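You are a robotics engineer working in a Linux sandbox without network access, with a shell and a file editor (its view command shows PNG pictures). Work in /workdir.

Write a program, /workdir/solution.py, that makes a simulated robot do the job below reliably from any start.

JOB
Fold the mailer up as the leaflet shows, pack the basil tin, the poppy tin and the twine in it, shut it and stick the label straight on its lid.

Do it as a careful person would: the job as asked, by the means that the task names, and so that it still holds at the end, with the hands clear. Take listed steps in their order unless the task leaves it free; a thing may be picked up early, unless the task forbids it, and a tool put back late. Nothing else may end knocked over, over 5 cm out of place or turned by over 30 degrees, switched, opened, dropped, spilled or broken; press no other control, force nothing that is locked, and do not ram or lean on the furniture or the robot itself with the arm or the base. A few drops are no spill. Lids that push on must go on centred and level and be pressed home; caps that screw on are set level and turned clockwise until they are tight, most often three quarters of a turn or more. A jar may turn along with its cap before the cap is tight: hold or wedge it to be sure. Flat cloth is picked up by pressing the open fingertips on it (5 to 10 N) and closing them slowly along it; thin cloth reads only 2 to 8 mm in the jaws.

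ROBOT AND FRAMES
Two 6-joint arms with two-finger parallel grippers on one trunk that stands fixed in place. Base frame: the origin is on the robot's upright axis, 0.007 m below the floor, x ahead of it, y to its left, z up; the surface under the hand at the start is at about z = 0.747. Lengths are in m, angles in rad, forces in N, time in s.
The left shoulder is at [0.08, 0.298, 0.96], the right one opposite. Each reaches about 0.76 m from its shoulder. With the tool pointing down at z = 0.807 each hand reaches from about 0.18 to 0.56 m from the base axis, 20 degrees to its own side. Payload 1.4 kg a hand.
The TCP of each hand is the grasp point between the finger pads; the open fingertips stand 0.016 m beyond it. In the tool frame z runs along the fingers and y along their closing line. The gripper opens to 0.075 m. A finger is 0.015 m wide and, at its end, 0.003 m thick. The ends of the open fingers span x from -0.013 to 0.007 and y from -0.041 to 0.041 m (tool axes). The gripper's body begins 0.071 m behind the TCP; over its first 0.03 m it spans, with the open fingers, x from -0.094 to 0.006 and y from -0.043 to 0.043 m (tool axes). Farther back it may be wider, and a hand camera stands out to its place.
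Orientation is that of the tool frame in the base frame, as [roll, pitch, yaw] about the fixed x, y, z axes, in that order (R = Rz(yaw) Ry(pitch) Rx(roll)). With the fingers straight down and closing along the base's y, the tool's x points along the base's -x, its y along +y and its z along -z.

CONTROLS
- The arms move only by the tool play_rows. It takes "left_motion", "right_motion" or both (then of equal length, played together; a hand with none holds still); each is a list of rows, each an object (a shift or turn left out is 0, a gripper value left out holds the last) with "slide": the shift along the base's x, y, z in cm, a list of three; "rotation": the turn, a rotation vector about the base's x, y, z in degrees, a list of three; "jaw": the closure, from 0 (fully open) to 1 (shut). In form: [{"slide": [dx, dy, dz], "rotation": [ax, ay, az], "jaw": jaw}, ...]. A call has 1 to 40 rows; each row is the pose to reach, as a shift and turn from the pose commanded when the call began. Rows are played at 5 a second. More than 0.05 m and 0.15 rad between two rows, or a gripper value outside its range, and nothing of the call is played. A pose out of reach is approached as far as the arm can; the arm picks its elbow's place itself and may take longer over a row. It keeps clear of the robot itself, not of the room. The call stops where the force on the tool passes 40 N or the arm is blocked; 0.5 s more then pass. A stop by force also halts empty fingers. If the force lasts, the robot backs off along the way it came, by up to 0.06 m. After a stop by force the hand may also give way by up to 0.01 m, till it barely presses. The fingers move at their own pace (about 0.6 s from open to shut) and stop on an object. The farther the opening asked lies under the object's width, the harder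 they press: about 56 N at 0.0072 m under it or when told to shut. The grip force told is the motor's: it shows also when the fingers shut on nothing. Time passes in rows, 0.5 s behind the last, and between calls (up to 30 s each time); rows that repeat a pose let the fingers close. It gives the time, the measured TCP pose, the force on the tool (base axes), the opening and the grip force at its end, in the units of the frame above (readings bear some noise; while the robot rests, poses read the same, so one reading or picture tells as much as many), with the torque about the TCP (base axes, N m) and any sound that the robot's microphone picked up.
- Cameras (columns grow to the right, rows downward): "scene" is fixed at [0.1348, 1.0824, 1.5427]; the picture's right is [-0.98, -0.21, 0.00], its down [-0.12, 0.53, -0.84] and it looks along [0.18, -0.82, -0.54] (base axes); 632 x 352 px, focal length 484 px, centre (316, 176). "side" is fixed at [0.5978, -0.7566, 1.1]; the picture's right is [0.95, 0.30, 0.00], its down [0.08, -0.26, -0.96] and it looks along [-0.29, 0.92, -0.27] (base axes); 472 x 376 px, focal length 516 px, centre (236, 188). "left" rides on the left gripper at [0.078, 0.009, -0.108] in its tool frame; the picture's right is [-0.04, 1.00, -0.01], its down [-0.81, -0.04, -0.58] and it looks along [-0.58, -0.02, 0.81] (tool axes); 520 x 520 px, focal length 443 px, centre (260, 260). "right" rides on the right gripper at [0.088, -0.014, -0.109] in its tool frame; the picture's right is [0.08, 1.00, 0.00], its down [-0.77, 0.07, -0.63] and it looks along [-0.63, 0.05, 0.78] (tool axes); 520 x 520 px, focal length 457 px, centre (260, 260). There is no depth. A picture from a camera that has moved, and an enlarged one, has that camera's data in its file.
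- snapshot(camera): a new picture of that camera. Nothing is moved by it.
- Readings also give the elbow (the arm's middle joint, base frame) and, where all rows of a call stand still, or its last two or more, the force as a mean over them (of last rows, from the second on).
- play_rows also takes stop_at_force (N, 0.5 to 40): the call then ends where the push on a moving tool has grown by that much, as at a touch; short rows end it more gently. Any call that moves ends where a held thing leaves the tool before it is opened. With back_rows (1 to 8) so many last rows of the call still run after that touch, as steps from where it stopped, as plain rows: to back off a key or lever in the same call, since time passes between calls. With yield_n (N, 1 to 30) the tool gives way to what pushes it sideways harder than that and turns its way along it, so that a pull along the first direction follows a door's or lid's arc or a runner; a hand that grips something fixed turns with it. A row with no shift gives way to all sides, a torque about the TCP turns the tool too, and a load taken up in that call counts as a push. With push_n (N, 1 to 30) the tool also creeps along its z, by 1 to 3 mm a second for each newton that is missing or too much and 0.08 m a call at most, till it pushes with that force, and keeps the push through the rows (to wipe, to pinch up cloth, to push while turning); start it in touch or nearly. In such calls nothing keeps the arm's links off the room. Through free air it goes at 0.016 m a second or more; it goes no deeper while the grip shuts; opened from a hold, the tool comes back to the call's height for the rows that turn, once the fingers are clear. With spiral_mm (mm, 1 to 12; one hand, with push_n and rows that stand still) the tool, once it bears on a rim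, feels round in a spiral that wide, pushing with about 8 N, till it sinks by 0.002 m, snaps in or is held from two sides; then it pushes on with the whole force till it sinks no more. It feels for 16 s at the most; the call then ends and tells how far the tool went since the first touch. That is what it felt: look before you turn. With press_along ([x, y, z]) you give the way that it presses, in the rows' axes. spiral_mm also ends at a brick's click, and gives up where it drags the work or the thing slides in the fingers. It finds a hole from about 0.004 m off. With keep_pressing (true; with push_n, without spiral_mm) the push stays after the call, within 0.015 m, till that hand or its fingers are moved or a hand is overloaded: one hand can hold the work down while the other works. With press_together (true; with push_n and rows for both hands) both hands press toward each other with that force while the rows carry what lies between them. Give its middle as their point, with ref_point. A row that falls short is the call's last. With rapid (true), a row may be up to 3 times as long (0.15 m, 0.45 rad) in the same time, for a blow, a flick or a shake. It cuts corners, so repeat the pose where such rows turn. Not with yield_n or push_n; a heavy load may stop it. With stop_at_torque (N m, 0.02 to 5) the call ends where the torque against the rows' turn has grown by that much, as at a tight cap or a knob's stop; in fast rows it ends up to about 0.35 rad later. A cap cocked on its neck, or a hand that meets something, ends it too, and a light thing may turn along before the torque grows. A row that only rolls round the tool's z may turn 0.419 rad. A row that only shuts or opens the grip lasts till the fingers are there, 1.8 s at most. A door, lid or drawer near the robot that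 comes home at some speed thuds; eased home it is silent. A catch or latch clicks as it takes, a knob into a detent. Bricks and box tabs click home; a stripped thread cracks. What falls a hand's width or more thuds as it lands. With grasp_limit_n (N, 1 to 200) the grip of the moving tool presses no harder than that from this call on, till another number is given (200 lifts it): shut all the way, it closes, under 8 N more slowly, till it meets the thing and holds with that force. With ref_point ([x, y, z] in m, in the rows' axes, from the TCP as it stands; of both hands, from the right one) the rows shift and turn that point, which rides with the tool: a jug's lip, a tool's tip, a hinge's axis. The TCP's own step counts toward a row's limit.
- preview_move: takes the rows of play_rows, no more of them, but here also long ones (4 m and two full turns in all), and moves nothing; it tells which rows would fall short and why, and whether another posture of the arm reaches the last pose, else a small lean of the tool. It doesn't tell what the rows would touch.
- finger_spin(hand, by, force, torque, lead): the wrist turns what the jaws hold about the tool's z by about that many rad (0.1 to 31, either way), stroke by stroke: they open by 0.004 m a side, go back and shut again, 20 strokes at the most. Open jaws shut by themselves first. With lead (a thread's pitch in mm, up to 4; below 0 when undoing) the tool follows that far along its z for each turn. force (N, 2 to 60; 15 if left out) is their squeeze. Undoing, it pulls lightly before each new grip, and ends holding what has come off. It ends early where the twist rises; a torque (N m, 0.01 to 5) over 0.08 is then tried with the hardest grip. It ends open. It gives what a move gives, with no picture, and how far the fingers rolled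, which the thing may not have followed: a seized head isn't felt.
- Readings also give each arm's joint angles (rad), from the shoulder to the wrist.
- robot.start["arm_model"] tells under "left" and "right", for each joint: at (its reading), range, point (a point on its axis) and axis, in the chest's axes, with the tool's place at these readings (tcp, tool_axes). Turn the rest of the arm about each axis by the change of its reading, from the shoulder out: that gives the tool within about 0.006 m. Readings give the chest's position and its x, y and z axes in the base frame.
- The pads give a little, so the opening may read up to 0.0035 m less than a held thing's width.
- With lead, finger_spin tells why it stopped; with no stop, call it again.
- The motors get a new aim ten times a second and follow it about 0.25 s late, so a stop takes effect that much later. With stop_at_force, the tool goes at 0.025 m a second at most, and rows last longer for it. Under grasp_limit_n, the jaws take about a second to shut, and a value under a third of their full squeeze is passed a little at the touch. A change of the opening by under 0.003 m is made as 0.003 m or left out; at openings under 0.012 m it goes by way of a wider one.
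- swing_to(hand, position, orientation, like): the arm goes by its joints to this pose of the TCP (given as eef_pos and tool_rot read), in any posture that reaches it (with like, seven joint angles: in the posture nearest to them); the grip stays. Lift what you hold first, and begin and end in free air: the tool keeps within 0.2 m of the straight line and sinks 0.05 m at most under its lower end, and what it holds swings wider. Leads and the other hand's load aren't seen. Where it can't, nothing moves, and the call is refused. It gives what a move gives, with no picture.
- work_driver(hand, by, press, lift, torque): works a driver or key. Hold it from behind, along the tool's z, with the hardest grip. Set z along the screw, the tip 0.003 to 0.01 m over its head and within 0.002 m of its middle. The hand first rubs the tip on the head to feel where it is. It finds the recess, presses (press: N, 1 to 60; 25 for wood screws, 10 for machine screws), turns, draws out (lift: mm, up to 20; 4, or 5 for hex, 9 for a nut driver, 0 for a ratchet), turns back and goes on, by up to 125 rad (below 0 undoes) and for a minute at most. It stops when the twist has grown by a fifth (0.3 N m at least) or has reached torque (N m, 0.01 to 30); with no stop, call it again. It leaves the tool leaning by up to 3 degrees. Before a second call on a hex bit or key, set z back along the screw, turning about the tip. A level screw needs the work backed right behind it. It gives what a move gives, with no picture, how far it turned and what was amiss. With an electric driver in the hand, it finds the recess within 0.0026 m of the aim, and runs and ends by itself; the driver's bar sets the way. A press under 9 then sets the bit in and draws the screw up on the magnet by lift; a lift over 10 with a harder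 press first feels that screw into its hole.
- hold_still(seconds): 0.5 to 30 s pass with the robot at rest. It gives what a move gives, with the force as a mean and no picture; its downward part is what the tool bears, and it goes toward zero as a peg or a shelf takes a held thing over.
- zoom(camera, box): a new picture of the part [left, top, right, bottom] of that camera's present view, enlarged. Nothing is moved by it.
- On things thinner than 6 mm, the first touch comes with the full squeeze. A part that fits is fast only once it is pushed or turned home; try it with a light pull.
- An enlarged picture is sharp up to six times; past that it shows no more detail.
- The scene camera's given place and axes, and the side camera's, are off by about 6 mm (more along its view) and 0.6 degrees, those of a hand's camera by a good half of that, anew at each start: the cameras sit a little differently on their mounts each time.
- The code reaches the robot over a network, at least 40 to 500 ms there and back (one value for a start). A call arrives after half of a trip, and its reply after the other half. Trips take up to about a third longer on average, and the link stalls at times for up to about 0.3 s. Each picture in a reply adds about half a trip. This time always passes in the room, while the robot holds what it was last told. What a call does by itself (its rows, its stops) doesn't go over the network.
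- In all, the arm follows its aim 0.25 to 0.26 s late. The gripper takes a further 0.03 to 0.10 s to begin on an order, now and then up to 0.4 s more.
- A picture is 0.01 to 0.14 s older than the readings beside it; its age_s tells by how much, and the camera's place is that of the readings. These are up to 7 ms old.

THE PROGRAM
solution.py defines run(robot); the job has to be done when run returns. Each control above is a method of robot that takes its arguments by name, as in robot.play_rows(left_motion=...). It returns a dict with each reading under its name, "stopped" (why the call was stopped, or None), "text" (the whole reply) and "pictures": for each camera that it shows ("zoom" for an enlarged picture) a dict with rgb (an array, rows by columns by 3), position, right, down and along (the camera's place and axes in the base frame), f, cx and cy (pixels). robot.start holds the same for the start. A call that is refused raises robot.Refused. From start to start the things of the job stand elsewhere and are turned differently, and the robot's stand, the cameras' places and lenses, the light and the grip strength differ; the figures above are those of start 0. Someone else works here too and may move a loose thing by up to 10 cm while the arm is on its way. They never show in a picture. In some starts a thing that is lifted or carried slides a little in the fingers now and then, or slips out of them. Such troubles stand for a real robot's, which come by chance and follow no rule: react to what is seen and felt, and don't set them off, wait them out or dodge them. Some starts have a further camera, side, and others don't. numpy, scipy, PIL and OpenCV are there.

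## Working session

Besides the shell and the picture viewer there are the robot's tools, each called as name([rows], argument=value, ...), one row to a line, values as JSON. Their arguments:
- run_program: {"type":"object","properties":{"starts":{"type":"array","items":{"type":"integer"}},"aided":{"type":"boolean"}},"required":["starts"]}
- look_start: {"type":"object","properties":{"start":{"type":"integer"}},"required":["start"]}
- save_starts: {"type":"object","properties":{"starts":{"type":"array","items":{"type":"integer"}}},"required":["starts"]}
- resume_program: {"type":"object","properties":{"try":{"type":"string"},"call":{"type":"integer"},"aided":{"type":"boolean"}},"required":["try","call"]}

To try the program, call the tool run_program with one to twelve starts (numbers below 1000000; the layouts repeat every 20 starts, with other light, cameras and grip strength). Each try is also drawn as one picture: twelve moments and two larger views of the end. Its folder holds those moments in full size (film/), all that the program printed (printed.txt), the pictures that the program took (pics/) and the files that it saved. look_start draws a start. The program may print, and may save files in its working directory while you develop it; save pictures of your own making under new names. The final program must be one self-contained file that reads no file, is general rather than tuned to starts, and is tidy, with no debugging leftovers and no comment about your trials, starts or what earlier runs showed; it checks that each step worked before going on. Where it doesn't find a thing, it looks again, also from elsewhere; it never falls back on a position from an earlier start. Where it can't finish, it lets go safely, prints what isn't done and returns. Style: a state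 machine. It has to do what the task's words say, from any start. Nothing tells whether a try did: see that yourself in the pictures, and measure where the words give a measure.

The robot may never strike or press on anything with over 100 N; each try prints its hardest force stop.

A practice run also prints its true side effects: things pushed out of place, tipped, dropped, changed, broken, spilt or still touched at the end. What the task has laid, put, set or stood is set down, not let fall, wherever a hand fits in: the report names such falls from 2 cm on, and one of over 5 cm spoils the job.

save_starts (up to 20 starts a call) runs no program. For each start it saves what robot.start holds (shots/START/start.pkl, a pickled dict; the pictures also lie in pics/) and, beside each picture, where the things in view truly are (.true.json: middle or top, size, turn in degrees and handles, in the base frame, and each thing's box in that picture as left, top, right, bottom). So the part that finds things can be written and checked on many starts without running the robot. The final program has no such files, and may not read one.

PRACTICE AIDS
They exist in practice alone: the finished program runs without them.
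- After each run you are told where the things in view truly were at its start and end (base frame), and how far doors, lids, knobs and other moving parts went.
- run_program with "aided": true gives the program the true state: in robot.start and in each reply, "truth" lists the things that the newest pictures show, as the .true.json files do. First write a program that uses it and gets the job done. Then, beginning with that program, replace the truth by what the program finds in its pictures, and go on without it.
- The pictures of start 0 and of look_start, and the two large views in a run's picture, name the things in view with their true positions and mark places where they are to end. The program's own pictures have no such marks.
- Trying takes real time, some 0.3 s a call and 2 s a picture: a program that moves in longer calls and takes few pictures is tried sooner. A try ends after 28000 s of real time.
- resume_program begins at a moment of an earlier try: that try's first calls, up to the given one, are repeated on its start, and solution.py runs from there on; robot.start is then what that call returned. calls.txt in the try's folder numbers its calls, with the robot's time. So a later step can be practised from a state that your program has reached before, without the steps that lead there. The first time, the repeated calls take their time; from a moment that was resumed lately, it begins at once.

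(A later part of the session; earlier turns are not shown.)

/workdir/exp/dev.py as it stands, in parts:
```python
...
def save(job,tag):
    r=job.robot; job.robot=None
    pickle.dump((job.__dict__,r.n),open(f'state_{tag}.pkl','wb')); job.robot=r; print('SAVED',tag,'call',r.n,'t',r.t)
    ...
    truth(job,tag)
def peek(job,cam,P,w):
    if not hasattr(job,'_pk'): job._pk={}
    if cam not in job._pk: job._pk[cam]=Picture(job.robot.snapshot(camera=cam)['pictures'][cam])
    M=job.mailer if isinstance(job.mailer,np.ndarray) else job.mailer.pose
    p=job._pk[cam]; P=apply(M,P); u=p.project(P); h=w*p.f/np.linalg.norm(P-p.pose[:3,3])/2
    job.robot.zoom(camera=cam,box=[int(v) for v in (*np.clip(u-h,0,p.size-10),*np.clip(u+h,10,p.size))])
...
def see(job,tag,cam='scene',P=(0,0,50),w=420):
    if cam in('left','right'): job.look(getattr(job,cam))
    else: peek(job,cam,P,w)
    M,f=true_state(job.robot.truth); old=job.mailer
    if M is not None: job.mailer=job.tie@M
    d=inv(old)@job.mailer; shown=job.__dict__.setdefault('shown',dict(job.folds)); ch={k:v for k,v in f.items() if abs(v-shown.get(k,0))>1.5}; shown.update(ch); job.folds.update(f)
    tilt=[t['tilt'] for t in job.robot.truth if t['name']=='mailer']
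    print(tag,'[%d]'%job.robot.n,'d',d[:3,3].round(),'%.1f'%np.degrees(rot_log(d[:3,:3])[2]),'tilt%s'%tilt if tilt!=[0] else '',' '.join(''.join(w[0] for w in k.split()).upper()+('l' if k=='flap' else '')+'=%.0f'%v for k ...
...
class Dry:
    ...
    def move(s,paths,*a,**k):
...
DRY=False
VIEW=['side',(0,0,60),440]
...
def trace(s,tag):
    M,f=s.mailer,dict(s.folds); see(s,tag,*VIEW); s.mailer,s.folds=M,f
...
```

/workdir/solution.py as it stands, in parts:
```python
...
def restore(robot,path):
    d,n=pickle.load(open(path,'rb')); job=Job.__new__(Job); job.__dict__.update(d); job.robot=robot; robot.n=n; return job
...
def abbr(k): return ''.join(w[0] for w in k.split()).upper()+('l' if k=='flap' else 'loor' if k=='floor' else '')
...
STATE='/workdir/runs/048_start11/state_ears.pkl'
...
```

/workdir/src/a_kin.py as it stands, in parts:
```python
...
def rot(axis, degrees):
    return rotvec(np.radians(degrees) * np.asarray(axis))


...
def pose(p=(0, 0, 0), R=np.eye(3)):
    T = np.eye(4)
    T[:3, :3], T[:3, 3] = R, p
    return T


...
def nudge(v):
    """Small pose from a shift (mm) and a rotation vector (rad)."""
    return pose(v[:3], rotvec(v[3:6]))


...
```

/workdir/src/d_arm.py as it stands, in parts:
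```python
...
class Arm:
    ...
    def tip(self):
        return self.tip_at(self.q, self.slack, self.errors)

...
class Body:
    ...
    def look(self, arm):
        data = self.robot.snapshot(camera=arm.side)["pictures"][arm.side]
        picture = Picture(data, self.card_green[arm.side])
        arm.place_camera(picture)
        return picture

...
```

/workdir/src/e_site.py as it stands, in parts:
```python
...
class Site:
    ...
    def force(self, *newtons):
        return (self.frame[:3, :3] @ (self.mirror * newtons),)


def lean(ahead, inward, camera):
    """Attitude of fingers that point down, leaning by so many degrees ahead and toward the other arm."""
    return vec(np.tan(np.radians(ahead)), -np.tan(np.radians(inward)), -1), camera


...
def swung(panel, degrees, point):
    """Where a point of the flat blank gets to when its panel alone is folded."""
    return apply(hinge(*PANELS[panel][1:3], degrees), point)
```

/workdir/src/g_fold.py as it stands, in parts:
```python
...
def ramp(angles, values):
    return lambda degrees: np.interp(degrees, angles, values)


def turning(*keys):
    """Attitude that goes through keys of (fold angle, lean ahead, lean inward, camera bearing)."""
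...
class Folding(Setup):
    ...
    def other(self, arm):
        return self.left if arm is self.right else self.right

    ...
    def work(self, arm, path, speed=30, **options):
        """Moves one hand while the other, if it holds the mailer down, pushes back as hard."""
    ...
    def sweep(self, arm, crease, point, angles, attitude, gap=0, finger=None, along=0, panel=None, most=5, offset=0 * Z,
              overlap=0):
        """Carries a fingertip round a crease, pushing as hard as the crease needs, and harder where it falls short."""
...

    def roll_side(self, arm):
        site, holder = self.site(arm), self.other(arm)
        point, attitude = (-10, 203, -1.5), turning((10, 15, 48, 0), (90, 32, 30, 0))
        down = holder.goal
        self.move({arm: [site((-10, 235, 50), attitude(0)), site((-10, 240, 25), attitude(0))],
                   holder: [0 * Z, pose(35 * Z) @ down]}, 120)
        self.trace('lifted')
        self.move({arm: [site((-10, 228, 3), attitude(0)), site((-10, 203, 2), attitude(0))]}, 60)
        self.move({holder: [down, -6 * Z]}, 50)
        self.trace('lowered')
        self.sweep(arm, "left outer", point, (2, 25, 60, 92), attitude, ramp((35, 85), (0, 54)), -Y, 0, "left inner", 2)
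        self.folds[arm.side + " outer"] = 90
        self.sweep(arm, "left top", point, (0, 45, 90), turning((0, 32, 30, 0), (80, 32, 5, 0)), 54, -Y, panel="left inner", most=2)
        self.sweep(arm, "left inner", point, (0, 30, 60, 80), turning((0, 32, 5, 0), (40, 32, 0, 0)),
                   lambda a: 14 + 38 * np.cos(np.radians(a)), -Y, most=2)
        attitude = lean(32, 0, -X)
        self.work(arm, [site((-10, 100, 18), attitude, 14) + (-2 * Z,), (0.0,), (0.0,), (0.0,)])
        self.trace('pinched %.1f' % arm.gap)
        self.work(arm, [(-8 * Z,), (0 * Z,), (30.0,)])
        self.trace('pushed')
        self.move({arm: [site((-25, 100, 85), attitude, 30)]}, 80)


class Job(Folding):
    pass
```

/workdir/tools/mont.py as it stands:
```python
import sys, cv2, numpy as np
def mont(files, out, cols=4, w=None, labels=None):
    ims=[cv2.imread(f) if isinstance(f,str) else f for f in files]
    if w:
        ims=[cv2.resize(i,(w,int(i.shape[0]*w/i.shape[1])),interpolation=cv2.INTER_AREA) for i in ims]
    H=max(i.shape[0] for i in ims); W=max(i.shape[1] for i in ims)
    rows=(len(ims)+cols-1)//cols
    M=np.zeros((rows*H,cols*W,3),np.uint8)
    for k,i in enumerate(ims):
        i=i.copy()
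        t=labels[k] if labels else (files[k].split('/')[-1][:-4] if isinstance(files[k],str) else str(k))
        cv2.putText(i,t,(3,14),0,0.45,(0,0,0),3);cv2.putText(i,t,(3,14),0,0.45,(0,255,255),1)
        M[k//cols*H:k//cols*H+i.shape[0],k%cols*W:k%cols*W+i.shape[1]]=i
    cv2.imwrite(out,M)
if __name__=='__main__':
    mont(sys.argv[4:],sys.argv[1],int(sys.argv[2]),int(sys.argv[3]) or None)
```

View /workdir/v/a.png

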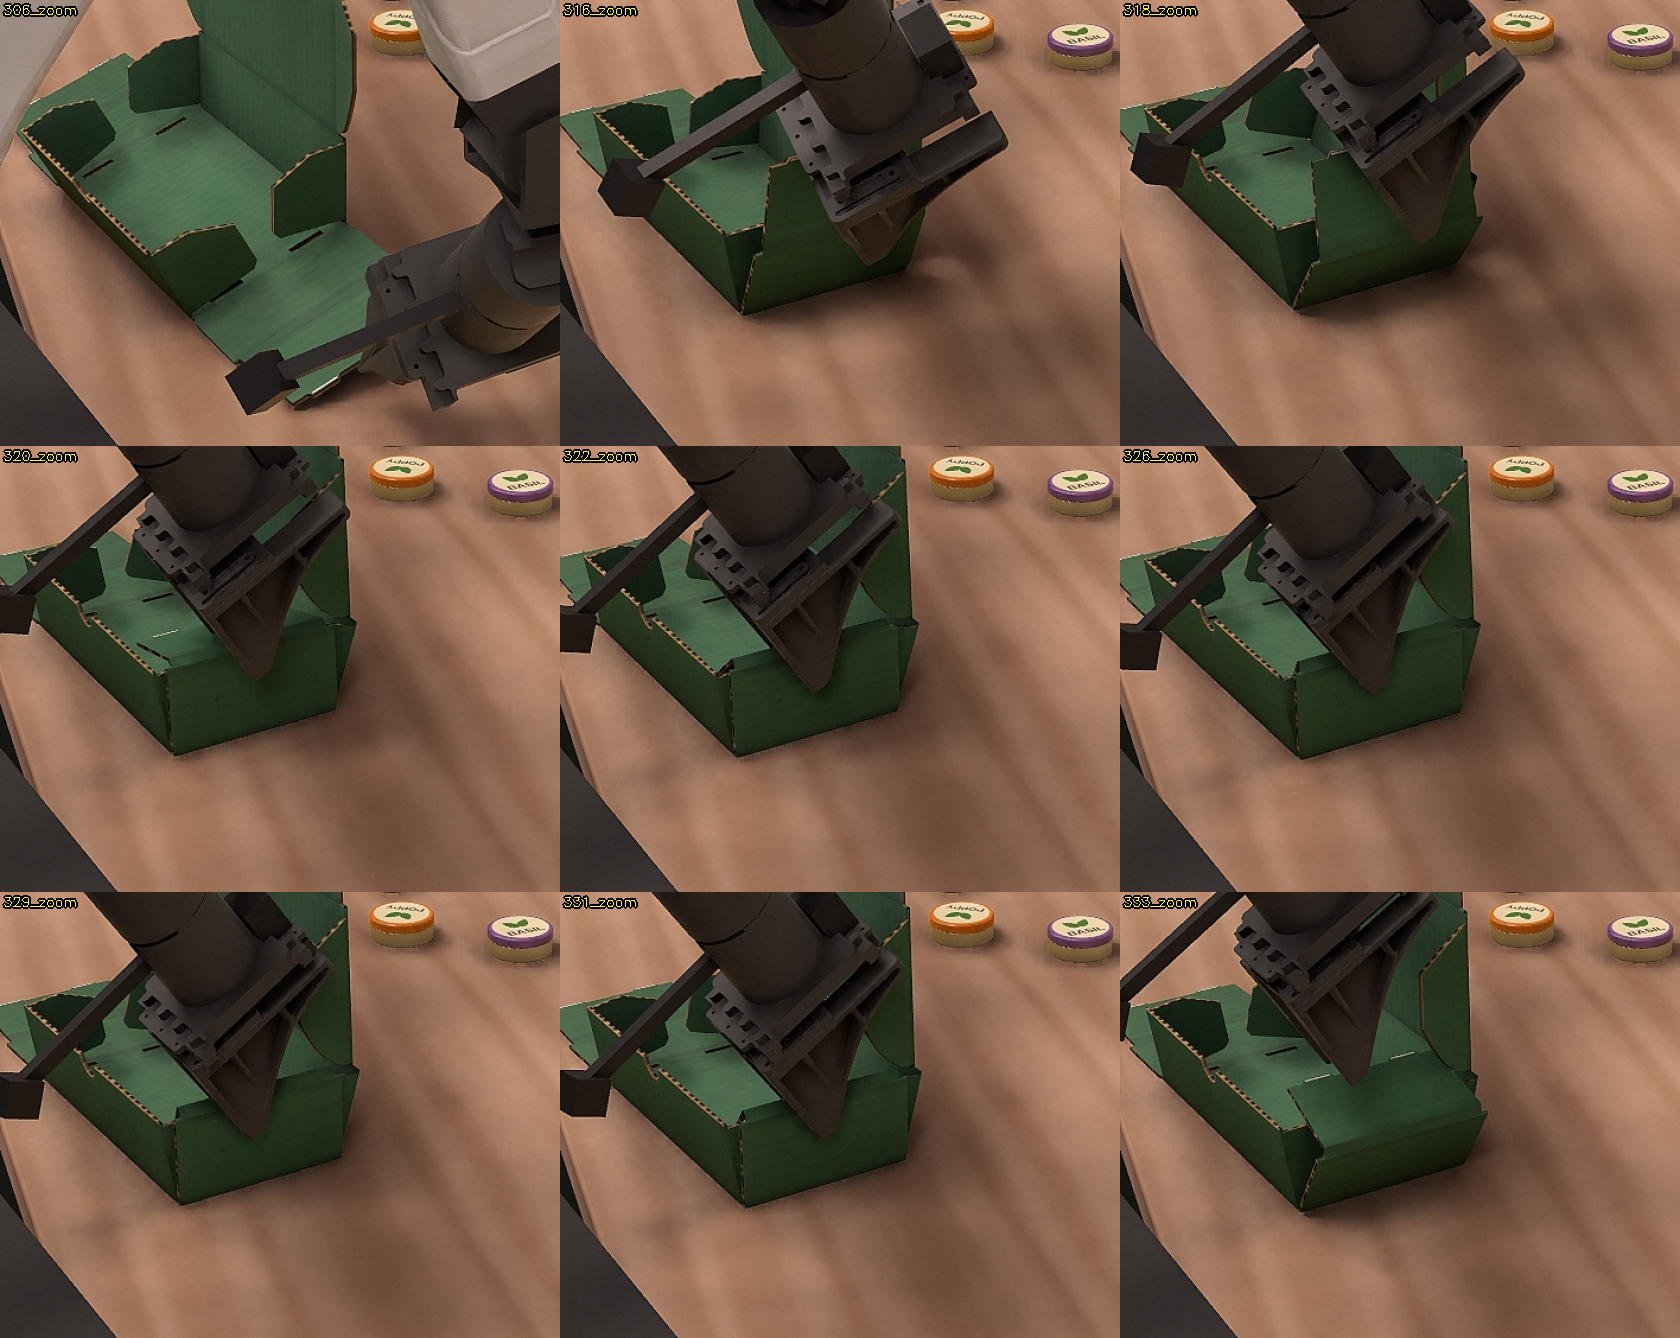

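```bash
cd /workdir && python3 - <<'P'
s=open('src/g_fold.py').read()
a=s.index("    def roll_side"); b=s.index("class Job")
s=s[:a]+'''    def roll_side(self, arm):
        site, holder = self.site(arm), self.other(arm)
        attitude = turning((10, 20, 48, 0), (60, 42, 42, 0), (90, 42, 30, 0))
        down = holder.goal
        self.move({arm: [site((-5, 235, 80), attitude(0)), site((0, 250, 30), attitude(0))]}, 120)
        self.move({arm: [site((0, 235, 4), attitude(0)), site((0, 192, 4), attitude(0))],
                   holder: [(0 * Z, pose(25 * Z) @ down), pose(72 * Z) @ down]}, 60)
        self.trace('lifted')
        self.move({arm: [site((0, 192, 22), attitude(0)) + site.force(0, 0, 1), 0.0], holder: [down, -6 * Z]}, 50)
        self.trace('lowered')
        self.sweep(arm, "left outer", (0, 192, -1.5), (14, 40, 65, 92), attitude, ramp((35, 85), (0, 54)), -Y, 0, "left inner", 2)
        self.folds[arm.side + " outer"] = 90
        point = (0, 200, -1.5)
        self.sweep(arm, "left top", point, (0, 45, 90), turning((0, 42, 30, 0), (80, 42, 5, 0)), 54, -Y, panel="left inner", most=2)
        self.sweep(arm, "left inner", point, (0, 30, 60, 80), turning((0, 42, 5, 0), (40, 42, 0, 0)),
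                   lambda a: 14 + 38 * np.cos(np.radians(a)), -Y, most=2)
        attitude = lean(42, 0, -X)
        self.work(arm, [site((0, 100, 20), attitude, 14) + (-2 * Z,), (0.0,), (0.0,), (0.0,)])
        self.trace('pinched %.1f' % arm.gap)
        self.work(arm, [(-8 * Z,), (0 * Z,), (30.0,)])
        self.trace('pushed')
        self.move({arm: [site((-25, 100, 85), attitude, 30)]}, 80)


'''+s[b:]
open('src/g_fold.py','w').write(s)
open('exp/e9.py','w').write('''STATE='/workdir/runs/049_start11/state_clamped.pkl'
def steps(job):
    L,R=job.arms; VIEW[:]='side',(0,-110,50),260
    job.roll_side(R); job.survey(); save(job,'side'); print(job.heard)
''')
P
./dry e9 | sed 's/l:[LF]l*=-2(f1.)//g'
```

```text
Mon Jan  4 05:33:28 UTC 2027
   2 rl roll_side  l:Fl=-7(f38)
   3 rl roll_side  l:Fl=-7(f42) 
   4 rl sweep/work  r:RI=-4(f29)  l:Fl=-7(f59)
   5 rl sweep/work  r:RI=-5(f32)  l:Fl=-7(f59)
   6 rl sweep/work  r:RI=-2(f34)  l:Fl=-7(f59)
   7 rl sweep/work  r:RI=-1(f16)  l:Fl=-7(f59)
   8 rl sweep/work   l:Fl=-7(f59)
   9 rl sweep/work   l:Fl=-7(f59)
   10 rl sweep/work  r:RFE=5(f18) r:RO=6(f46) r:RI=4(f14)  l:Fl=-7(f59)
   11 rl sweep/work  r:RFE=4(f22) r:RO=5(f52) r:RI=1(f15)  l:Fl=-7(f59)
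   12 rl roll_side/work  r:RFE=-5(f30) r:RO=-5(f50) r:RT=-5(f46) r:RI=-6(f39)  l:Fl=-7(f59)
   13 rl roll_side/work  r:RFE=-5(f30) r:RO=-5(f50) r:RT=-5(f46) r:RI=-6(f39)  l:Fl=-7(f59)

calls 14 time 30
```

resume_program(try="049_start11", call=253, aided=true)

```text
start 11: the program ran to its end; ended at 548 s after 27 calls; force stops 0; side effects: post mailer lid is still touched; post mailer flap is still touched; post mailer right inner is still touched; picture: runs/050_start11/film.png
truly, at the start (base frame, m): mailer middle [0.361, -0.058, 0.743], turned -74.0 degrees; basil tin middle [0.692, 0.145, 0.751], turned -6.0 degrees; mailer inside top [0.365, -0.057, 0.744], turned -74.0 degrees; poppy tin middle [0.63, 0.215, 0.751], turned 133.0 degrees; twine middle [0.678, 0.315, 0.751], turned 63.0 degrees; label middle [0.569, -0.436, 0.816], turned -69.0 degrees; mailer right outer wall middle [0.398, -0.184, 0.743], turned to -0.0 degrees (shut 90.0, open 0.0); mailer right front ear middle [0.319, -0.2, 0.743], turned to -0.0 degrees (shut 90.0, open 0.0); mailer right wall top middle [0.406, -0.214, 0.743], turned to 0.0 degrees (shut 90.0, open 0.0); mailer right inner wall middle [0.415, -0.243, 0.743], turned to 0.0 degrees (shut 90.0, open 0.0); mailer front wall middle [0.283, -0.081, 0.743], turned to -0.0 degrees (shut 90.0, open 0.0); mailer right back ear middle [0.472, -0.154, 0.743], turned to 0.0 degrees (shut 90.0, open 0.0); mailer back wall middle [0.439, -0.035, 0.743], turned to -0.0 degrees (shut 90.0, open 0.0); mailer right lid wing middle [0.548, -0.12, 0.743], turned to 0.0 degrees (shut 90.0, open 0.0); mailer lid middle [0.516, -0.013, 0.743], turned to -0.0 degrees (shut 90.0, open 0.0); mailer left front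 ear middle [0.249, 0.037, 0.743], turned to -0.0 degrees (shut 90.0, open 0.0)
truly, at the end (base frame, m): mailer middle [0.363, 0.028, 0.743], turned -88.0 degrees; basil tin middle [0.692, 0.145, 0.751], turned -6.0 degrees; mailer inside top [0.367, 0.028, 0.744], turned -88.0 degrees; poppy tin middle [0.63, 0.215, 0.751], turned 133.0 degrees; twine middle [0.678, 0.315, 0.751], turned 63.0 degrees; label middle [0.569, -0.436, 0.816], turned -69.0 degrees; mailer right inner wall middle [0.366, -0.075, 0.822], turned to 3.7 degrees (shut 90.0, open 0.0); mailer right wall top middle [0.366, -0.093, 0.797], turned to 53.3 degrees (shut 90.0, open 0.0); mailer tuck flap middle [0.43, 0.029, 0.924], turned to -0.6 degrees (shut 90.0, open 0.0); mailer right front ear middle [0.331, -0.075, 0.772], turned to 85.3 degrees (shut 90.0, open 0.0); mailer lid middle [0.432, 0.029, 0.848], turned to 20.1 degrees (shut 90.0, open 0.0); mailer right outer wall middle [0.366, -0.085, 0.769], turned to 69.7 degrees (shut 90.0, open 0.0); mailer left lid wing middle [0.43, 0.141, 0.848], turned to -0.8 degrees (shut 90.0, open 0.0); mailer right lid wing middle [0.421, -0.077, 0.848], turned to 45.4 degrees (shut 90.0, open 0.0); mailer right back ear middle [0.405, -0.073, 0.775], turned to 86.0 degrees (shut 90.0, open 0.0); mailer left back ear middle [0.4, 0.132, 0.775], turned to 82.1 degrees (shut 90.0, open 0.0)
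truly, parts that move: mailer right outer wall turns from 90 (shut) to 0 (open) degrees: -0 at the start, -2.5 to 93.1 on the way, 69.7 at the end; mailer right front ear turns from 90 (shut) to 0 (open) degrees: -0 at the start, -0 to 142.9 on the way, 85.3 at the end; mailer right wall top turns from 90 (shut) to 0 (open) degrees: 0 at the start, -1.1 to 94.8 on the way, 53.3 at the end; mailer right inner wall turns from 90 (shut) to 0 (open) degrees: 0 at the start, -0.9 to 12.3 on the way, 3.7 at the end; mailer front wall turns from 90 (shut) to 0 (open) degrees: -0 at the start, -0 to 91.6 on the way, 91.6 at the end; mailer right back ear turns from 90 (shut) to 0 (open) degrees: 0 at the start, 0 to 145.6 on the way, 86 at the end; mailer back wall turns from 90 (shut) to 0 (open) degrees: -0 at the start, -0 to 88.8 on the way, 70.6 at the end; mailer right lid wing turns from 90 (shut) to 0 (open) degrees: 0 at the start, 0 to 53.6 on the way, 45.4 at the end
lifted [256] d [-9. 17. 50.] 1.2 tilt[23] L=-1 RO=-2 | l[ 63  42 164]F[ 0  2 -2] r[   4 -215  -48]F[ 3 -3 -2]
lowered [258] d [ 4. 20.  0.] 1.6  RI=6 RT=7 L=2 RO=7 B=89 | l[ 53  47 151]F[ 0  6 12] r[ -15 -217   17]F[ 1 -5 -2]
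RO 40 f1.2 short -1 [260] d [ 3. 19. -0.] 1.9  RI=12 RT=13 RO=26 | l[ 53  49 149]F[ 1  4 11] r[  -9 -195   57]F[ 2 -3 -1]
RO 65 f1.1 short -2 [262] d [ 3. 19. -0.] 1.8  RI=6 RT=7 RO=53 | l[ 53  49 149]F[ 0  5 12] r[ -10 -172   72]F[ 3 -2 -1]
RO 92 f0.7 short 22 [264] d [ 3. 19. -0.] 1.8  RI=11 RT=12 L=5 RO=61 RW=21 | l[ 55  49 150]F[2 6 9] r[  -8 -167   71]F[ -4 -13   3]
RT 45 f2.5 short 25 [266] d [ 1. 24. -0.] 2.2  RT=46 RO=49 L=25 RW=50 | l[ 69  48 145]F[2 7 8] r[  -9 -164   73]F[ -8 -14  12]
RT 90 f4.5 short 4 [268] d [ 1. 24. -0.] 2.2  RT=92 RO=77 RFE=127 RBE=136 RW=54 F=86 | l[ 69  49 146]F[ 2  5 13] r[  -6 -107   60]F[-5 -4  9]
RI 30 f3.0 short 23 [270] d [ 1. 24. -0.] 2.3  RO=84 RFE=143 RBE=145 L=24 F=92 | l[ 68  49 146]F[ 2  4 12] r[ -5 -97  57]F[-12  -4  19]
RI 60 f5.0 short 31 [272] d [ 5. 23. -0.] 3.0  B=70 | l[ 65  50 146]F[ 2  3 10] r[  16 -101   57]F[-1  2 14]
RI 80 f5.0 short 23 [274] d [ 5. 23. -0.] 3.2  RT=95 RI=8 | l[ 65  50 146]F[1 1 9] r[  23 -108   59]F[-2  3 14]
pinched 0.0 [276] d [ 5. 23. -0.] 3.2  RT=56 RI=2 RBE=96 RO=90 RFE=89 | l[ 66  49 146]F[ 2  5 13] r[  30 -112   61]F[-1 -1 12]
pushed [278] d [ 5. 23. -0.] 3.2  RT=52 RO=93 RBE=104 RFE=117 | l[ 66  49 146]F[ 4  5 14] r[  29 -121   61]F[-2 -2  6]
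survey [280] d [-3. 17. -0.] 1.2  RI=4 RFE=85 L=20 RO=70 RW=46 RBE=86 | l[ 67  49 147]F[ 1  4 11] r[ -17 -122   91]F[ 1 -1 -2]
SAVED side call 280 t 547.3
```

```bash
cd /workdir && python3 tools/mont.py v/a.png 3 560 $(ls runs/050_start11/pics/*zoom.png | tail -13 | sed -n '1,2p;4,7p'); python3 -c "
import pickle,sys
exec(open('solution.py').read())
class N: pass
job=restore(N(),STATE); print({abbr(k):round(v) for k,v in job.folds.items()})"
```

```text
{'Floor': 0, 'F': 82, 'B': 90, 'L': 2, 'Fl': 0, 'LFE': 84, 'LBE': 82, 'LO': 0, 'LT': 0, 'LI': 0, 'LW': -1, 'RFE': 85, 'RBE': 86, 'RO': 0, 'RT': 0, 'RI': 0, 'RW': 16}
```

View /workdir/v/a.png

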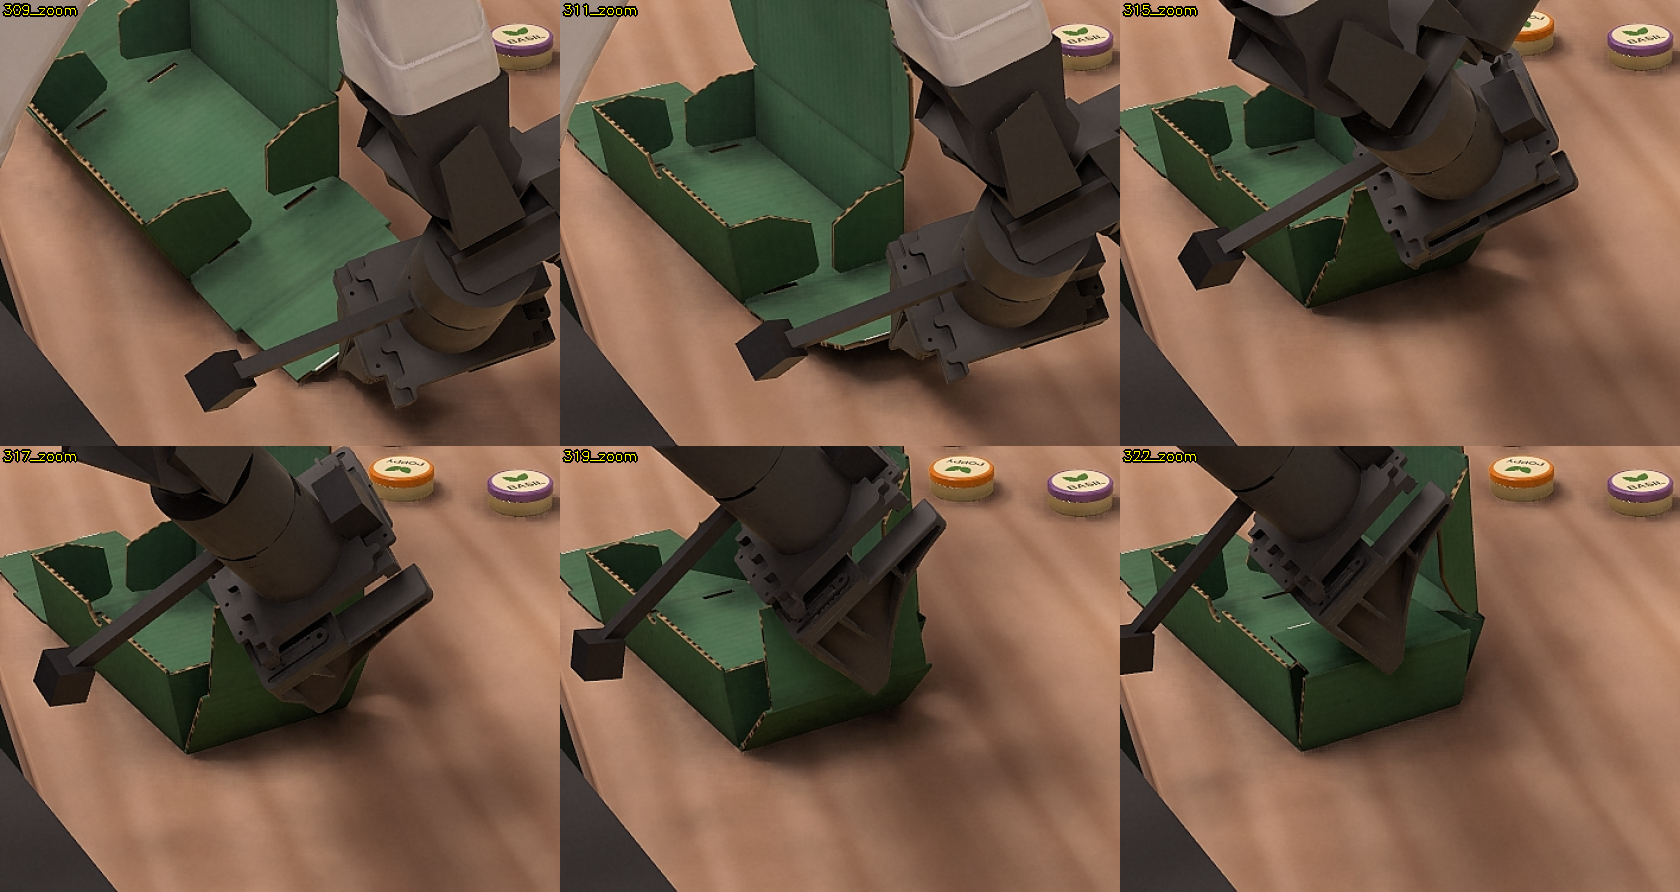

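```bash
cd /workdir && python3 - <<'P'
s=open('src/g_fold.py').read()
a=s.index("    def roll_side"); b=s.index("class Job")
s=s[:a]+'''    def lid_grip(self, arm, degrees, lift=0):
        turn = rot(Y, 90 - degrees)
        return self.site(arm)(swung("back", degrees, (203, 48, 0)) + lift * Z, [turn @ way for way in lean(0, 32, Y)])

    def roll_side(self, arm):
        site, holder = self.site(arm), self.other(arm)
        attitude = turning((10, 20, 48, 0), (60, 30, 42, 0), (90, 34, 30, 0))
        self.move({arm: [site((-5, 235, 80), attitude(0)), site((0, 250, 30), attitude(0))]}, 120)
        self.move({arm: [site((0, 240, 4), attitude(0)), site((0, 192, 4), attitude(0))],
                   holder: [self.lid_grip(holder, 88, 72) + (0 * Z,), 0.0]}, 60)
        self.trace('lifted')
        self.move({arm: [site((0, 192, 22), attitude(0)) + site.force(0, 0, 1), 0.0, 0.0],
                   holder: [self.lid_grip(holder, 88), -6 * Z, self.lid_grip(holder, 78)]}, 50)
        self.folds["back"] = 78
        self.trace('lowered')
        self.sweep(arm, "left outer", (0, 192, -1.5), (14, 40, 65, 92), attitude, ramp((35, 85), (0, 54)), -Y, 0, "left inner", 2)
        self.folds[arm.side + " outer"] = 90
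        point = (-4, 200, -1.5)
        self.sweep(arm, "left top", point, (0, 60), turning((0, 34, 30, 0), (80, 34, 5, 0)), 54, -Y, panel="left inner", most=2)
        self.move({holder: [self.lid_grip(holder, 89)]}, 40)
        self.folds["back"] = 89
        self.trace('upright')
        self.sweep(arm, "left top", point, (60, 90), turning((0, 34, 30, 0), (80, 34, 5, 0)), 54, -Y, panel="left inner", most=2)
        self.sweep(arm, "left inner", point, (0, 30, 60, 80), turning((0, 34, 5, 0), (40, 34, 0, 0)),
                   lambda a: 14 + 38 * np.cos(np.radians(a)), -Y, most=2)
        attitude = lean(34, 0, -X)
        self.work(arm, [site((-4, 100, 20), attitude, 14) + (-2 * Z,), (0.0,), (0.0,), (0.0,)])
        self.trace('pinched %.1f' % arm.gap)
        self.work(arm, [(-8 * Z,), (0 * Z,), (30.0,)])
        self.trace('pushed')
        self.move({arm: [site((-25, 100, 85), attitude, 30)]}, 80)


'''+s[b:]
open('src/g_fold.py','w').write(s)
P
./dry e9 | sed 's/l:[LF]l*=-[0-9](f[0-9]*)//g'
```

```text
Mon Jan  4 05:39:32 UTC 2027
   2 rl roll_side  
   3 rl roll_side  l:Fl=-10(f62) l:L=3(f16)
   4 rl sweep/work  r:RI=-3(f16)  
   5 rl sweep/work  r:RI=-4(f29)  
   6 rl sweep/work  r:RI=-1(f17)  
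   7 rl sweep/work  r:RI=-0(f14)  
   8 l roll_side   
   9 rl sweep/work   
   10 rl sweep/work  r:RW=-2(f57)  
   11 rl sweep/work  r:RFE=5(f16) r:RO=6(f40) r:RW=-0(f56)  
   12 rl sweep/work  r:RFE=4(f20) r:RO=5(f44) r:RI=2(f15) r:RW=0(f58)  
   13 rl roll_side/work  r:RFE=-5(f29) r:RO=-5(f44) r:RT=-5(f41) r:RI=-6(f34) r:RW=0(f56)  
   14 rl roll_side/work  r:RFE=-5(f29) r:RO=-5(f44) r:RT=-5(f41) r:RI=-6(f34) r:RW=-1(f57)  
   15 r roll_side  r:RW=1(f56)

calls 15 time 33
```

resume_program(try="049_start11", call=253, aided=true)

```text
start 11: the program ran to its end; ended at 552 s after 29 calls; force stops 0; side effects: post mailer lid is still touched; post mailer flap is still touched; picture: runs/051_start11/film.png
truly, at the start (base frame, m): mailer middle [0.361, -0.058, 0.743], turned -74.0 degrees; basil tin middle [0.692, 0.145, 0.751], turned -6.0 degrees; mailer inside top [0.365, -0.057, 0.744], turned -74.0 degrees; poppy tin middle [0.63, 0.215, 0.751], turned 133.0 degrees; twine middle [0.678, 0.315, 0.751], turned 63.0 degrees; label middle [0.569, -0.436, 0.816], turned -69.0 degrees; mailer right outer wall middle [0.398, -0.184, 0.743], turned to -0.0 degrees (shut 90.0, open 0.0); mailer right front ear middle [0.319, -0.2, 0.743], turned to -0.0 degrees (shut 90.0, open 0.0); mailer right wall top middle [0.406, -0.214, 0.743], turned to 0.0 degrees (shut 90.0, open 0.0); mailer right inner wall middle [0.415, -0.243, 0.743], turned to 0.0 degrees (shut 90.0, open 0.0); mailer front wall middle [0.283, -0.081, 0.743], turned to -0.0 degrees (shut 90.0, open 0.0); mailer right back ear middle [0.472, -0.154, 0.743], turned to 0.0 degrees (shut 90.0, open 0.0); mailer back wall middle [0.439, -0.035, 0.743], turned to -0.0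 degrees (shut 90.0, open 0.0); mailer right lid wing middle [0.548, -0.12, 0.743], turned to 0.0 degrees (shut 90.0, open 0.0); mailer lid middle [0.516, -0.013, 0.743], turned to -0.0 degrees (shut 90.0, open 0.0); mailer left front ear middle [0.249, 0.037, 0.743], turned to -0.0 degrees (shut 90.0, open 0.0)
truly, at the end (base frame, m): mailer middle [0.362, 0.013, 0.743], turned -89.0 degrees; basil tin middle [0.692, 0.145, 0.751], turned -6.0 degrees; mailer inside top [0.366, 0.013, 0.744], turned -89.0 degrees; poppy tin middle [0.63, 0.215, 0.751], turned 133.0 degrees; twine middle [0.678, 0.315, 0.751], turned 63.0 degrees; label middle [0.569, -0.436, 0.816], turned -69.0 degrees; mailer right inner wall middle [0.363, -0.097, 0.8], turned to 63.6 degrees (shut 90.0, open 0.0); mailer tuck flap middle [0.424, 0.014, 0.926], turned to 0.3 degrees (shut 90.0, open 0.0); mailer right wall top middle [0.363, -0.123, 0.79], turned to 49.4 degrees (shut 90.0, open 0.0); mailer right front ear middle [0.328, -0.089, 0.772], turned to 85.3 degrees (shut 90.0, open 0.0); mailer left lid wing middle [0.421, 0.126, 0.851], turned to -0.8 degrees (shut 90.0, open 0.0); mailer lid middle [0.422, 0.014, 0.85], turned to 3.6 degrees (shut 90.0, open 0.0); mailer right outer wall middle [0.363, -0.107, 0.765], turned to 52.0 degrees (shut 90.0, open 0.0); mailer right lid wing middle [0.417, -0.097, 0.851], turned to 16.4 degrees (shut 90.0, open 0.0); mailer right back ear middle [0.396, -0.088, 0.771], turned to 86.0 degrees (shut 90.0, open 0.0); mailer front wall middle [0.304, 0.012, 0.77], turned to 81.8 degrees (shut 90.0, open 0.0)
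truly, parts that move: mailer right outer wall turns from 90 (shut) to 0 (open) degrees: -0 at the start, -0 to 92.7 on the way, 52 at the end; mailer right front ear turns from 90 (shut) to 0 (open) degrees: -0 at the start, -0 to 107.5 on the way, 85.3 at the end; mailer right wall top turns from 90 (shut) to 0 (open) degrees: 0 at the start, -0.1 to 87 on the way, 49.4 at the end; mailer right inner wall turns from 90 (shut) to 0 (open) degrees: 0 at the start, 0 to 111.4 on the way, 63.6 at the end; mailer front wall turns from 90 (shut) to 0 (open) degrees: -0 at the start, -0 to 83.2 on the way, 81.8 at the end; mailer right back ear turns from 90 (shut) to 0 (open) degrees: 0 at the start, 0 to 102.2 on the way, 86 at the end; mailer back wall turns from 90 (shut) to 0 (open) degrees: -0 at the start, -0 to 87.4 on the way, 71.3 at the end; mailer right lid wing turns from 90 (shut) to 0 (open) degrees: 0 at the start, 0 to 16.4 on the way, 16.4 at the end
lifted [256] d [-13.   5.  59.] 1.2 tilt[18] B=69 | l[ 71  48 159]F[-4  3 -2] r[   5 -200  -57]F[ 3 -3 -2]
lowered [258] d [-4.  3. -0.] 0.1  RI=7 RT=8 L=6 RO=15 B=71 | l[ 92  49 145]F[-5  2  6] r[  -1 -197   19]F[ 2 -2 -3]
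RO 40 f1.2 short -2 [260] d [-4.  3.  1.] 0.4 tilt[1] RO=36 | l[ 93  48 144]F[-3  2  5] r[   2 -177   56]F[ 3 -4 -1]
RO 65 f0.9 short -0 [262] d [-4.  3.  0.] 0.2  RI=6 RT=7 RO=63 | l[ 92  49 145]F[-2  2  6] r[   1 -158   71]F[ 2 -2 -1]
RO 92 f0.8 short -1 [264] d [-4.  3. -0.] 0.2  RO=91 RFE=91 RBE=91 | l[ 92  49 145]F[-3  1  5] r[   4 -128   77]F[ 1 -2 -2]
RT 60 f2.5 short 0 [266] d [-4.  3. -0.] -0.1  RT=52 RI=13 RO=93 RFE=108 RBE=102 | l[ 93  49 145]F[-2  1  5] r[  1 -97  74]F[-2 -3  2]
upright [268] d [-4.  3. -0.] -0.1  RT=54 RFE=96 L=4 | l[ 60  49 151]F[4 2 5] r[  1 -99  73]F[-1 -3  2]
RT 90 f2.5 short -0 [270] d [-4.  3.  0.] -0.3  RT=77 RI=26 RO=91 RBE=96 | l[ 60  50 150]F[3 1 5] r[  1 -95  55]F[ 0 -2  5]
RI 30 f3.0 short 1 [272] d [-4.  3. -0.] -0.2  RT=83 RI=44 RFE=94 RBE=89 | l[ 60  50 150]F[ 3 -1  5] r[  2 -91  40]F[-2  0  4]
RI 60 f3.2 short -3 [274] d [-4.  3. -0.] 0.0  RO=89 RI=74 RT=87 RFE=89 | l[ 60  50 150]F[2 0 5] r[   1 -100   26]F[1 1 4]
RI 80 f2.8 short 3 [276] d [-4.  2.  0.] 0.5  RI=77 | l[ 60  50 150]F[ 4 -2  6] r[  1 -98  23]F[-2  4  5]
pinched 8.4 [278] d [-3.  2. -0.] 0.3  RI=111 RT=69 | l[ 60  49 151]F[1 1 7] r[   0 -102   23]F[-3  1 10]
pushed [280] d [-3.  2.  0.] 0.3  RI=95 | l[ 59  49 151]F[1 0 5] r[   1 -101   23]F[ 0  2 -2]
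survey [282] d [-4.  2. -0.] 0.2  RI=64 RT=49 RFE=85 RO=52 RBE=86 | l[ 60  49 151]F[ 1 -1  3] r[ -18 -101   88]F[ 2  0 -2]
SAVED side call 282 t 551.1
```

```bash
cd /workdir && python3 - <<'P'
s=open('src/g_fold.py').read()
s=s.replace('''        attitude = lean(34, 0, -X)
        self.work(arm, [site((-4, 100, 20)''','''
    def click_side(self, arm):
        site, attitude = self.site(arm), lean(34, 0, -X)
        self.work(arm, [site((-4, 100, 20)''')
open('src/g_fold.py','w').write(s)
s=open('exp/dev.py').read()
s=s.replace("    if cam in('left','right'): job.look(getattr(job,cam))\n    else: peek(job,cam,P,w)","    peek(job,cam,P,w)")
s=s.replace("    if cam not in job._pk:","    if cam in('left','right'):\n        a=getattr(job,cam); p=job._pk[cam]=job._pk.get(cam) or job.look(a); p.pose=a.tip@a.mount@nudge(a.errors[a.MOUNT])\n    if cam not in job._pk:")
open('exp/dev.py','w').write(s)
open('exp/e9.py','w').write('''STATE='/workdir/runs/049_start11/state_clamped.pkl'
def steps(job):
    L,R=job.arms; tr=Job.trace; Job.trace=lambda *a:None
    job.roll_side(R); Job.trace=tr; VIEW[:]='left',(0,-95,20),125; job.survey(); save(job,'rolled')
    s=job.site(R); A=lean(34,0,-X); mv=lambda *p,v=30,**k: job.move({R:list(p)},v,**k)
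    T=lambda t: job.trace(t+' gap %.1f grip %.1f'%(R.gap,0 if DRY else job.reply['right_grip_force']))
    mv(s((0,99,30),A,17)+(0*Z,),17.,grasp_limit_n=5); T('a')
    mv(13.,13.,13.); T('b')
    mv(0.,0.,0.,0.); T('c')
    mv(s((0,100,12),A,0)+(-6*Z,),-10*Z); T('d')
    mv(0*Z,30.); T('e')
    print(job.heard)
''')
P
./dry e9 | tail -1
```

```text
calls 17 time 35
```

resume_program(try="049_start11", call=253, aided=true)

```text
start 11: the program ran to its end; ended at 549 s after 24 calls; force stops 0; side effects: post mailer lid is still touched; post mailer flap is still touched; post mailer right inner is still touched; picture: runs/052_start11/film.png
truly, at the start (base frame, m): mailer middle [0.361, -0.058, 0.743], turned -74.0 degrees; basil tin middle [0.692, 0.145, 0.751], turned -6.0 degrees; mailer inside top [0.365, -0.057, 0.744], turned -74.0 degrees; poppy tin middle [0.63, 0.215, 0.751], turned 133.0 degrees; twine middle [0.678, 0.315, 0.751], turned 63.0 degrees; label middle [0.569, -0.436, 0.816], turned -69.0 degrees; mailer right outer wall middle [0.398, -0.184, 0.743], turned to -0.0 degrees (shut 90.0, open 0.0); mailer right front ear middle [0.319, -0.2, 0.743], turned to -0.0 degrees (shut 90.0, open 0.0); mailer right wall top middle [0.406, -0.214, 0.743], turned to 0.0 degrees (shut 90.0, open 0.0); mailer right inner wall middle [0.415, -0.243, 0.743], turned to 0.0 degrees (shut 90.0, open 0.0); mailer front wall middle [0.283, -0.081, 0.743], turned to -0.0 degrees (shut 90.0, open 0.0); mailer right back ear middle [0.472, -0.154, 0.743], turned to 0.0 degrees (shut 90.0, open 0.0); mailer back wall middle [0.439, -0.035, 0.743], turned to -0.0 degrees (shut 90.0, open 0.0); mailer right lid wing middle [0.548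, -0.12, 0.743], turned to 0.0 degrees (shut 90.0, open 0.0); mailer lid middle [0.516, -0.013, 0.743], turned to -0.0 degrees (shut 90.0, open 0.0); mailer left front ear middle [0.249, 0.037, 0.743], turned to -0.0 degrees (shut 90.0, open 0.0)
truly, at the end (base frame, m): mailer middle [0.361, 0.014, 0.743], turned -90.0 degrees; basil tin middle [0.692, 0.145, 0.751], turned -6.0 degrees; mailer inside top [0.365, 0.014, 0.744], turned -90.0 degrees; poppy tin middle [0.63, 0.215, 0.751], turned 133.0 degrees; twine middle [0.678, 0.315, 0.751], turned 63.0 degrees; label middle [0.569, -0.436, 0.816], turned -69.0 degrees; mailer right inner wall middle [0.362, -0.075, 0.775], turned to 85.0 degrees (shut 90.0, open 0.0); mailer right outer wall middle [0.362, -0.09, 0.771], turned to 88.4 degrees (shut 90.0, open 0.0); mailer right wall top middle [0.362, -0.087, 0.799], turned to 75.3 degrees (shut 90.0, open 0.0); mailer right front ear middle [0.328, -0.087, 0.772], turned to 89.2 degrees (shut 90.0, open 0.0); mailer right back ear middle [0.395, -0.086, 0.771], turned to 89.2 degrees (shut 90.0, open 0.0); mailer tuck flap middle [0.424, 0.014, 0.926], turned to 0.4 degrees (shut 90.0, open 0.0); mailer left lid wing middle [0.421, 0.126, 0.851], turned to -0.8 degrees (shut 90.0, open 0.0); mailer lid middle [0.422, 0.014, 0.85], turned to 3.8 degrees (shut 90.0, open 0.0); mailer right lid wing middle [0.417, -0.097, 0.851], turned to 16.4 degrees (shut 90.0, open 0.0); mailer front wall middle [0.304, 0.014, 0.77], turned to 82.8 degrees (shut 90.0, open 0.0)
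truly, parts that move: mailer right outer wall turns from 90 (shut) to 0 (open) degrees: -0 at the start, -0 to 92.6 on the way, 88.4 at the end; mailer right front ear turns from 90 (shut) to 0 (open) degrees: -0 at the start, -0 to 106.8 on the way, 89.2 at the end; mailer right wall top turns from 90 (shut) to 0 (open) degrees: 0 at the start, -0.1 to 86.1 on the way, 75.3 at the end; mailer right inner wall turns from 90 (shut) to 0 (open) degrees: 0 at the start, 0 to 91.7 on the way, 85 at the end; mailer front wall turns from 90 (shut) to 0 (open) degrees: -0 at the start, -0 to 83 on the way, 82.8 at the end; mailer right back ear turns from 90 (shut) to 0 (open) degrees: 0 at the start, 0 to 101.7 on the way, 89.2 at the end; mailer back wall turns from 90 (shut) to 0 (open) degrees: -0 at the start, -0 to 87.4 on the way, 71.4 at the end; mailer right lid wing turns from 90 (shut) to 0 (open) degrees: 0 at the start, 0 to 16.4 on the way, 16.4 at the end
survey [267] d [-4.  3.  0.] 0.6  RI=79 RO=89 RT=86 RFE=89 RBE=89 L=4 | l[ 61  50 150]F[ 2 -1  5] r[  1 -98  24]F[-1  4  4]
SAVED rolled call 267 t 534.0
a gap 18.6 grip 5.0 [269] d [-0.  0.  3.] -0.6 tilt[2] RI=86 RT=81 | l[ 61  50 148]F[ 3 -1  6] r[  0 -99  23]F[ 1  1 -5]
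b gap 18.6 grip 4.1 [271] d [-0.  0.  3.] -0.7 tilt[2]  | l[ 61  50 147]F[ 3 -1  6] r[  0 -99  23]F[ 1  0 -6]
c gap 18.3 grip 3.5 [273] d [-0.  0.  4.] -0.5 tilt[3]  | l[ 61  50 146]F[3 0 7] r[ -1 -99  22]F[ 1  1 -6]
d gap 18.9 grip 6.7 [275] d [-1.  0. -0.] -0.6  RI=92 RT=77 | l[ 61  50 150]F[ 3 -2  7] r[  1 -99  14]F[-1  1 14]
e gap 29.8 grip 0.6 [277] d [-1.  0.  0.] -0.5  RI=85 | l[ 61  50 150]F[ 3 -1  6] r[  3 -96  15]F[-1  2  0]
```

```bash
cd /workdir && python3 - <<'P'
import glob,numpy as np
from PIL import Image
F=sorted(glob.glob('runs/052_start11/pics/*zoom.png'))[-6:]
im=[np.array(Image.open(F[k]).convert('RGB')) for k in (0,4,5)]
Image.fromarray((255*(np.hstack(im)/255)**.6).astype(np.uint8)).save('v/a.png')
P
```

```text
(no output)
```

View /workdir/v/a.png

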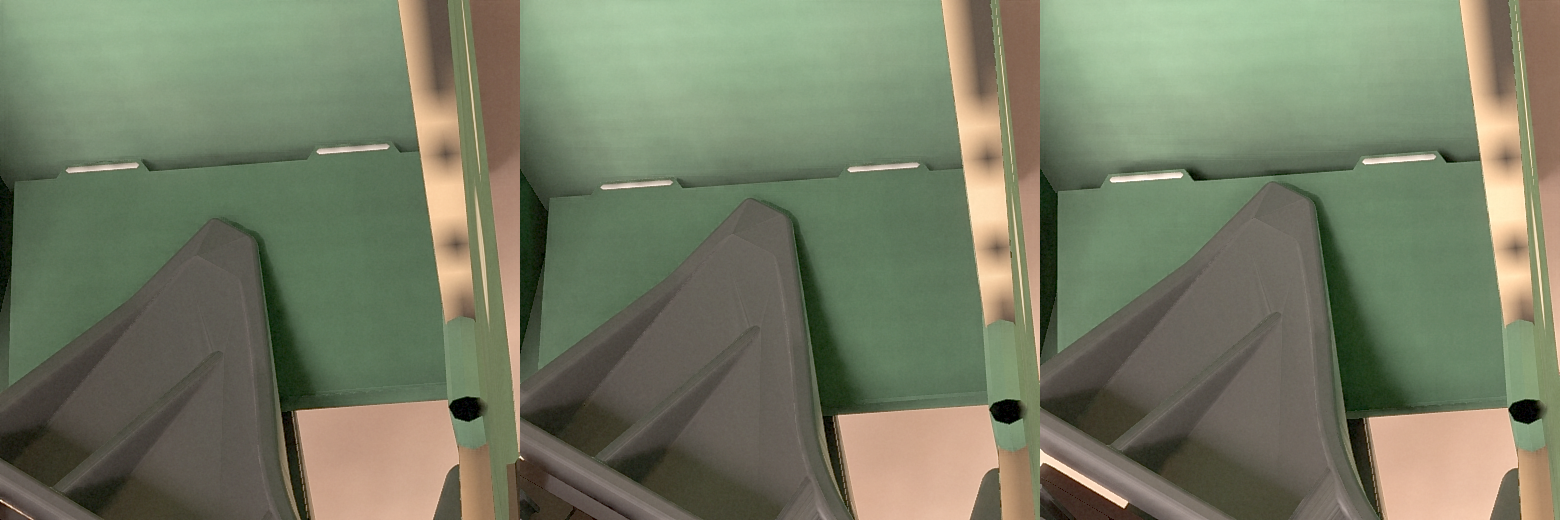

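```bash
cd /workdir && cat > exp/e10.py <<'P'
STATE='/workdir/runs/052_start11/state_rolled.pkl'
def steps(job):
    L,R=job.arms; VIEW[:]='left',(0,-95,20),125
    s=job.site(R); A=lean(34,0,-X); mv=lambda *p,v=30,**k: job.move({R:list(p)},v,**k)
    def T(t): job.shown={}; job.trace(t+' gap %.1f grip %.1f'%(R.gap,0 if DRY else job.reply['right_grip_force']))
    mv(s((0,99,17),A,19)+(-6*Z,),19.,grasp_limit_n=11); T('a')
    mv(0.,0.,0.,0.,0.); T('c')
    mv(-20*Z); T('d')
    mv(s((0,100,14),lean(44,0,-X)),s((0,100,14),A)); T('twist')
    mv(30.,0*Z); T('e')
    print(job.heard); print(job.reply['text'])
P
./mk e10
```

```text
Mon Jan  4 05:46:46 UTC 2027
```

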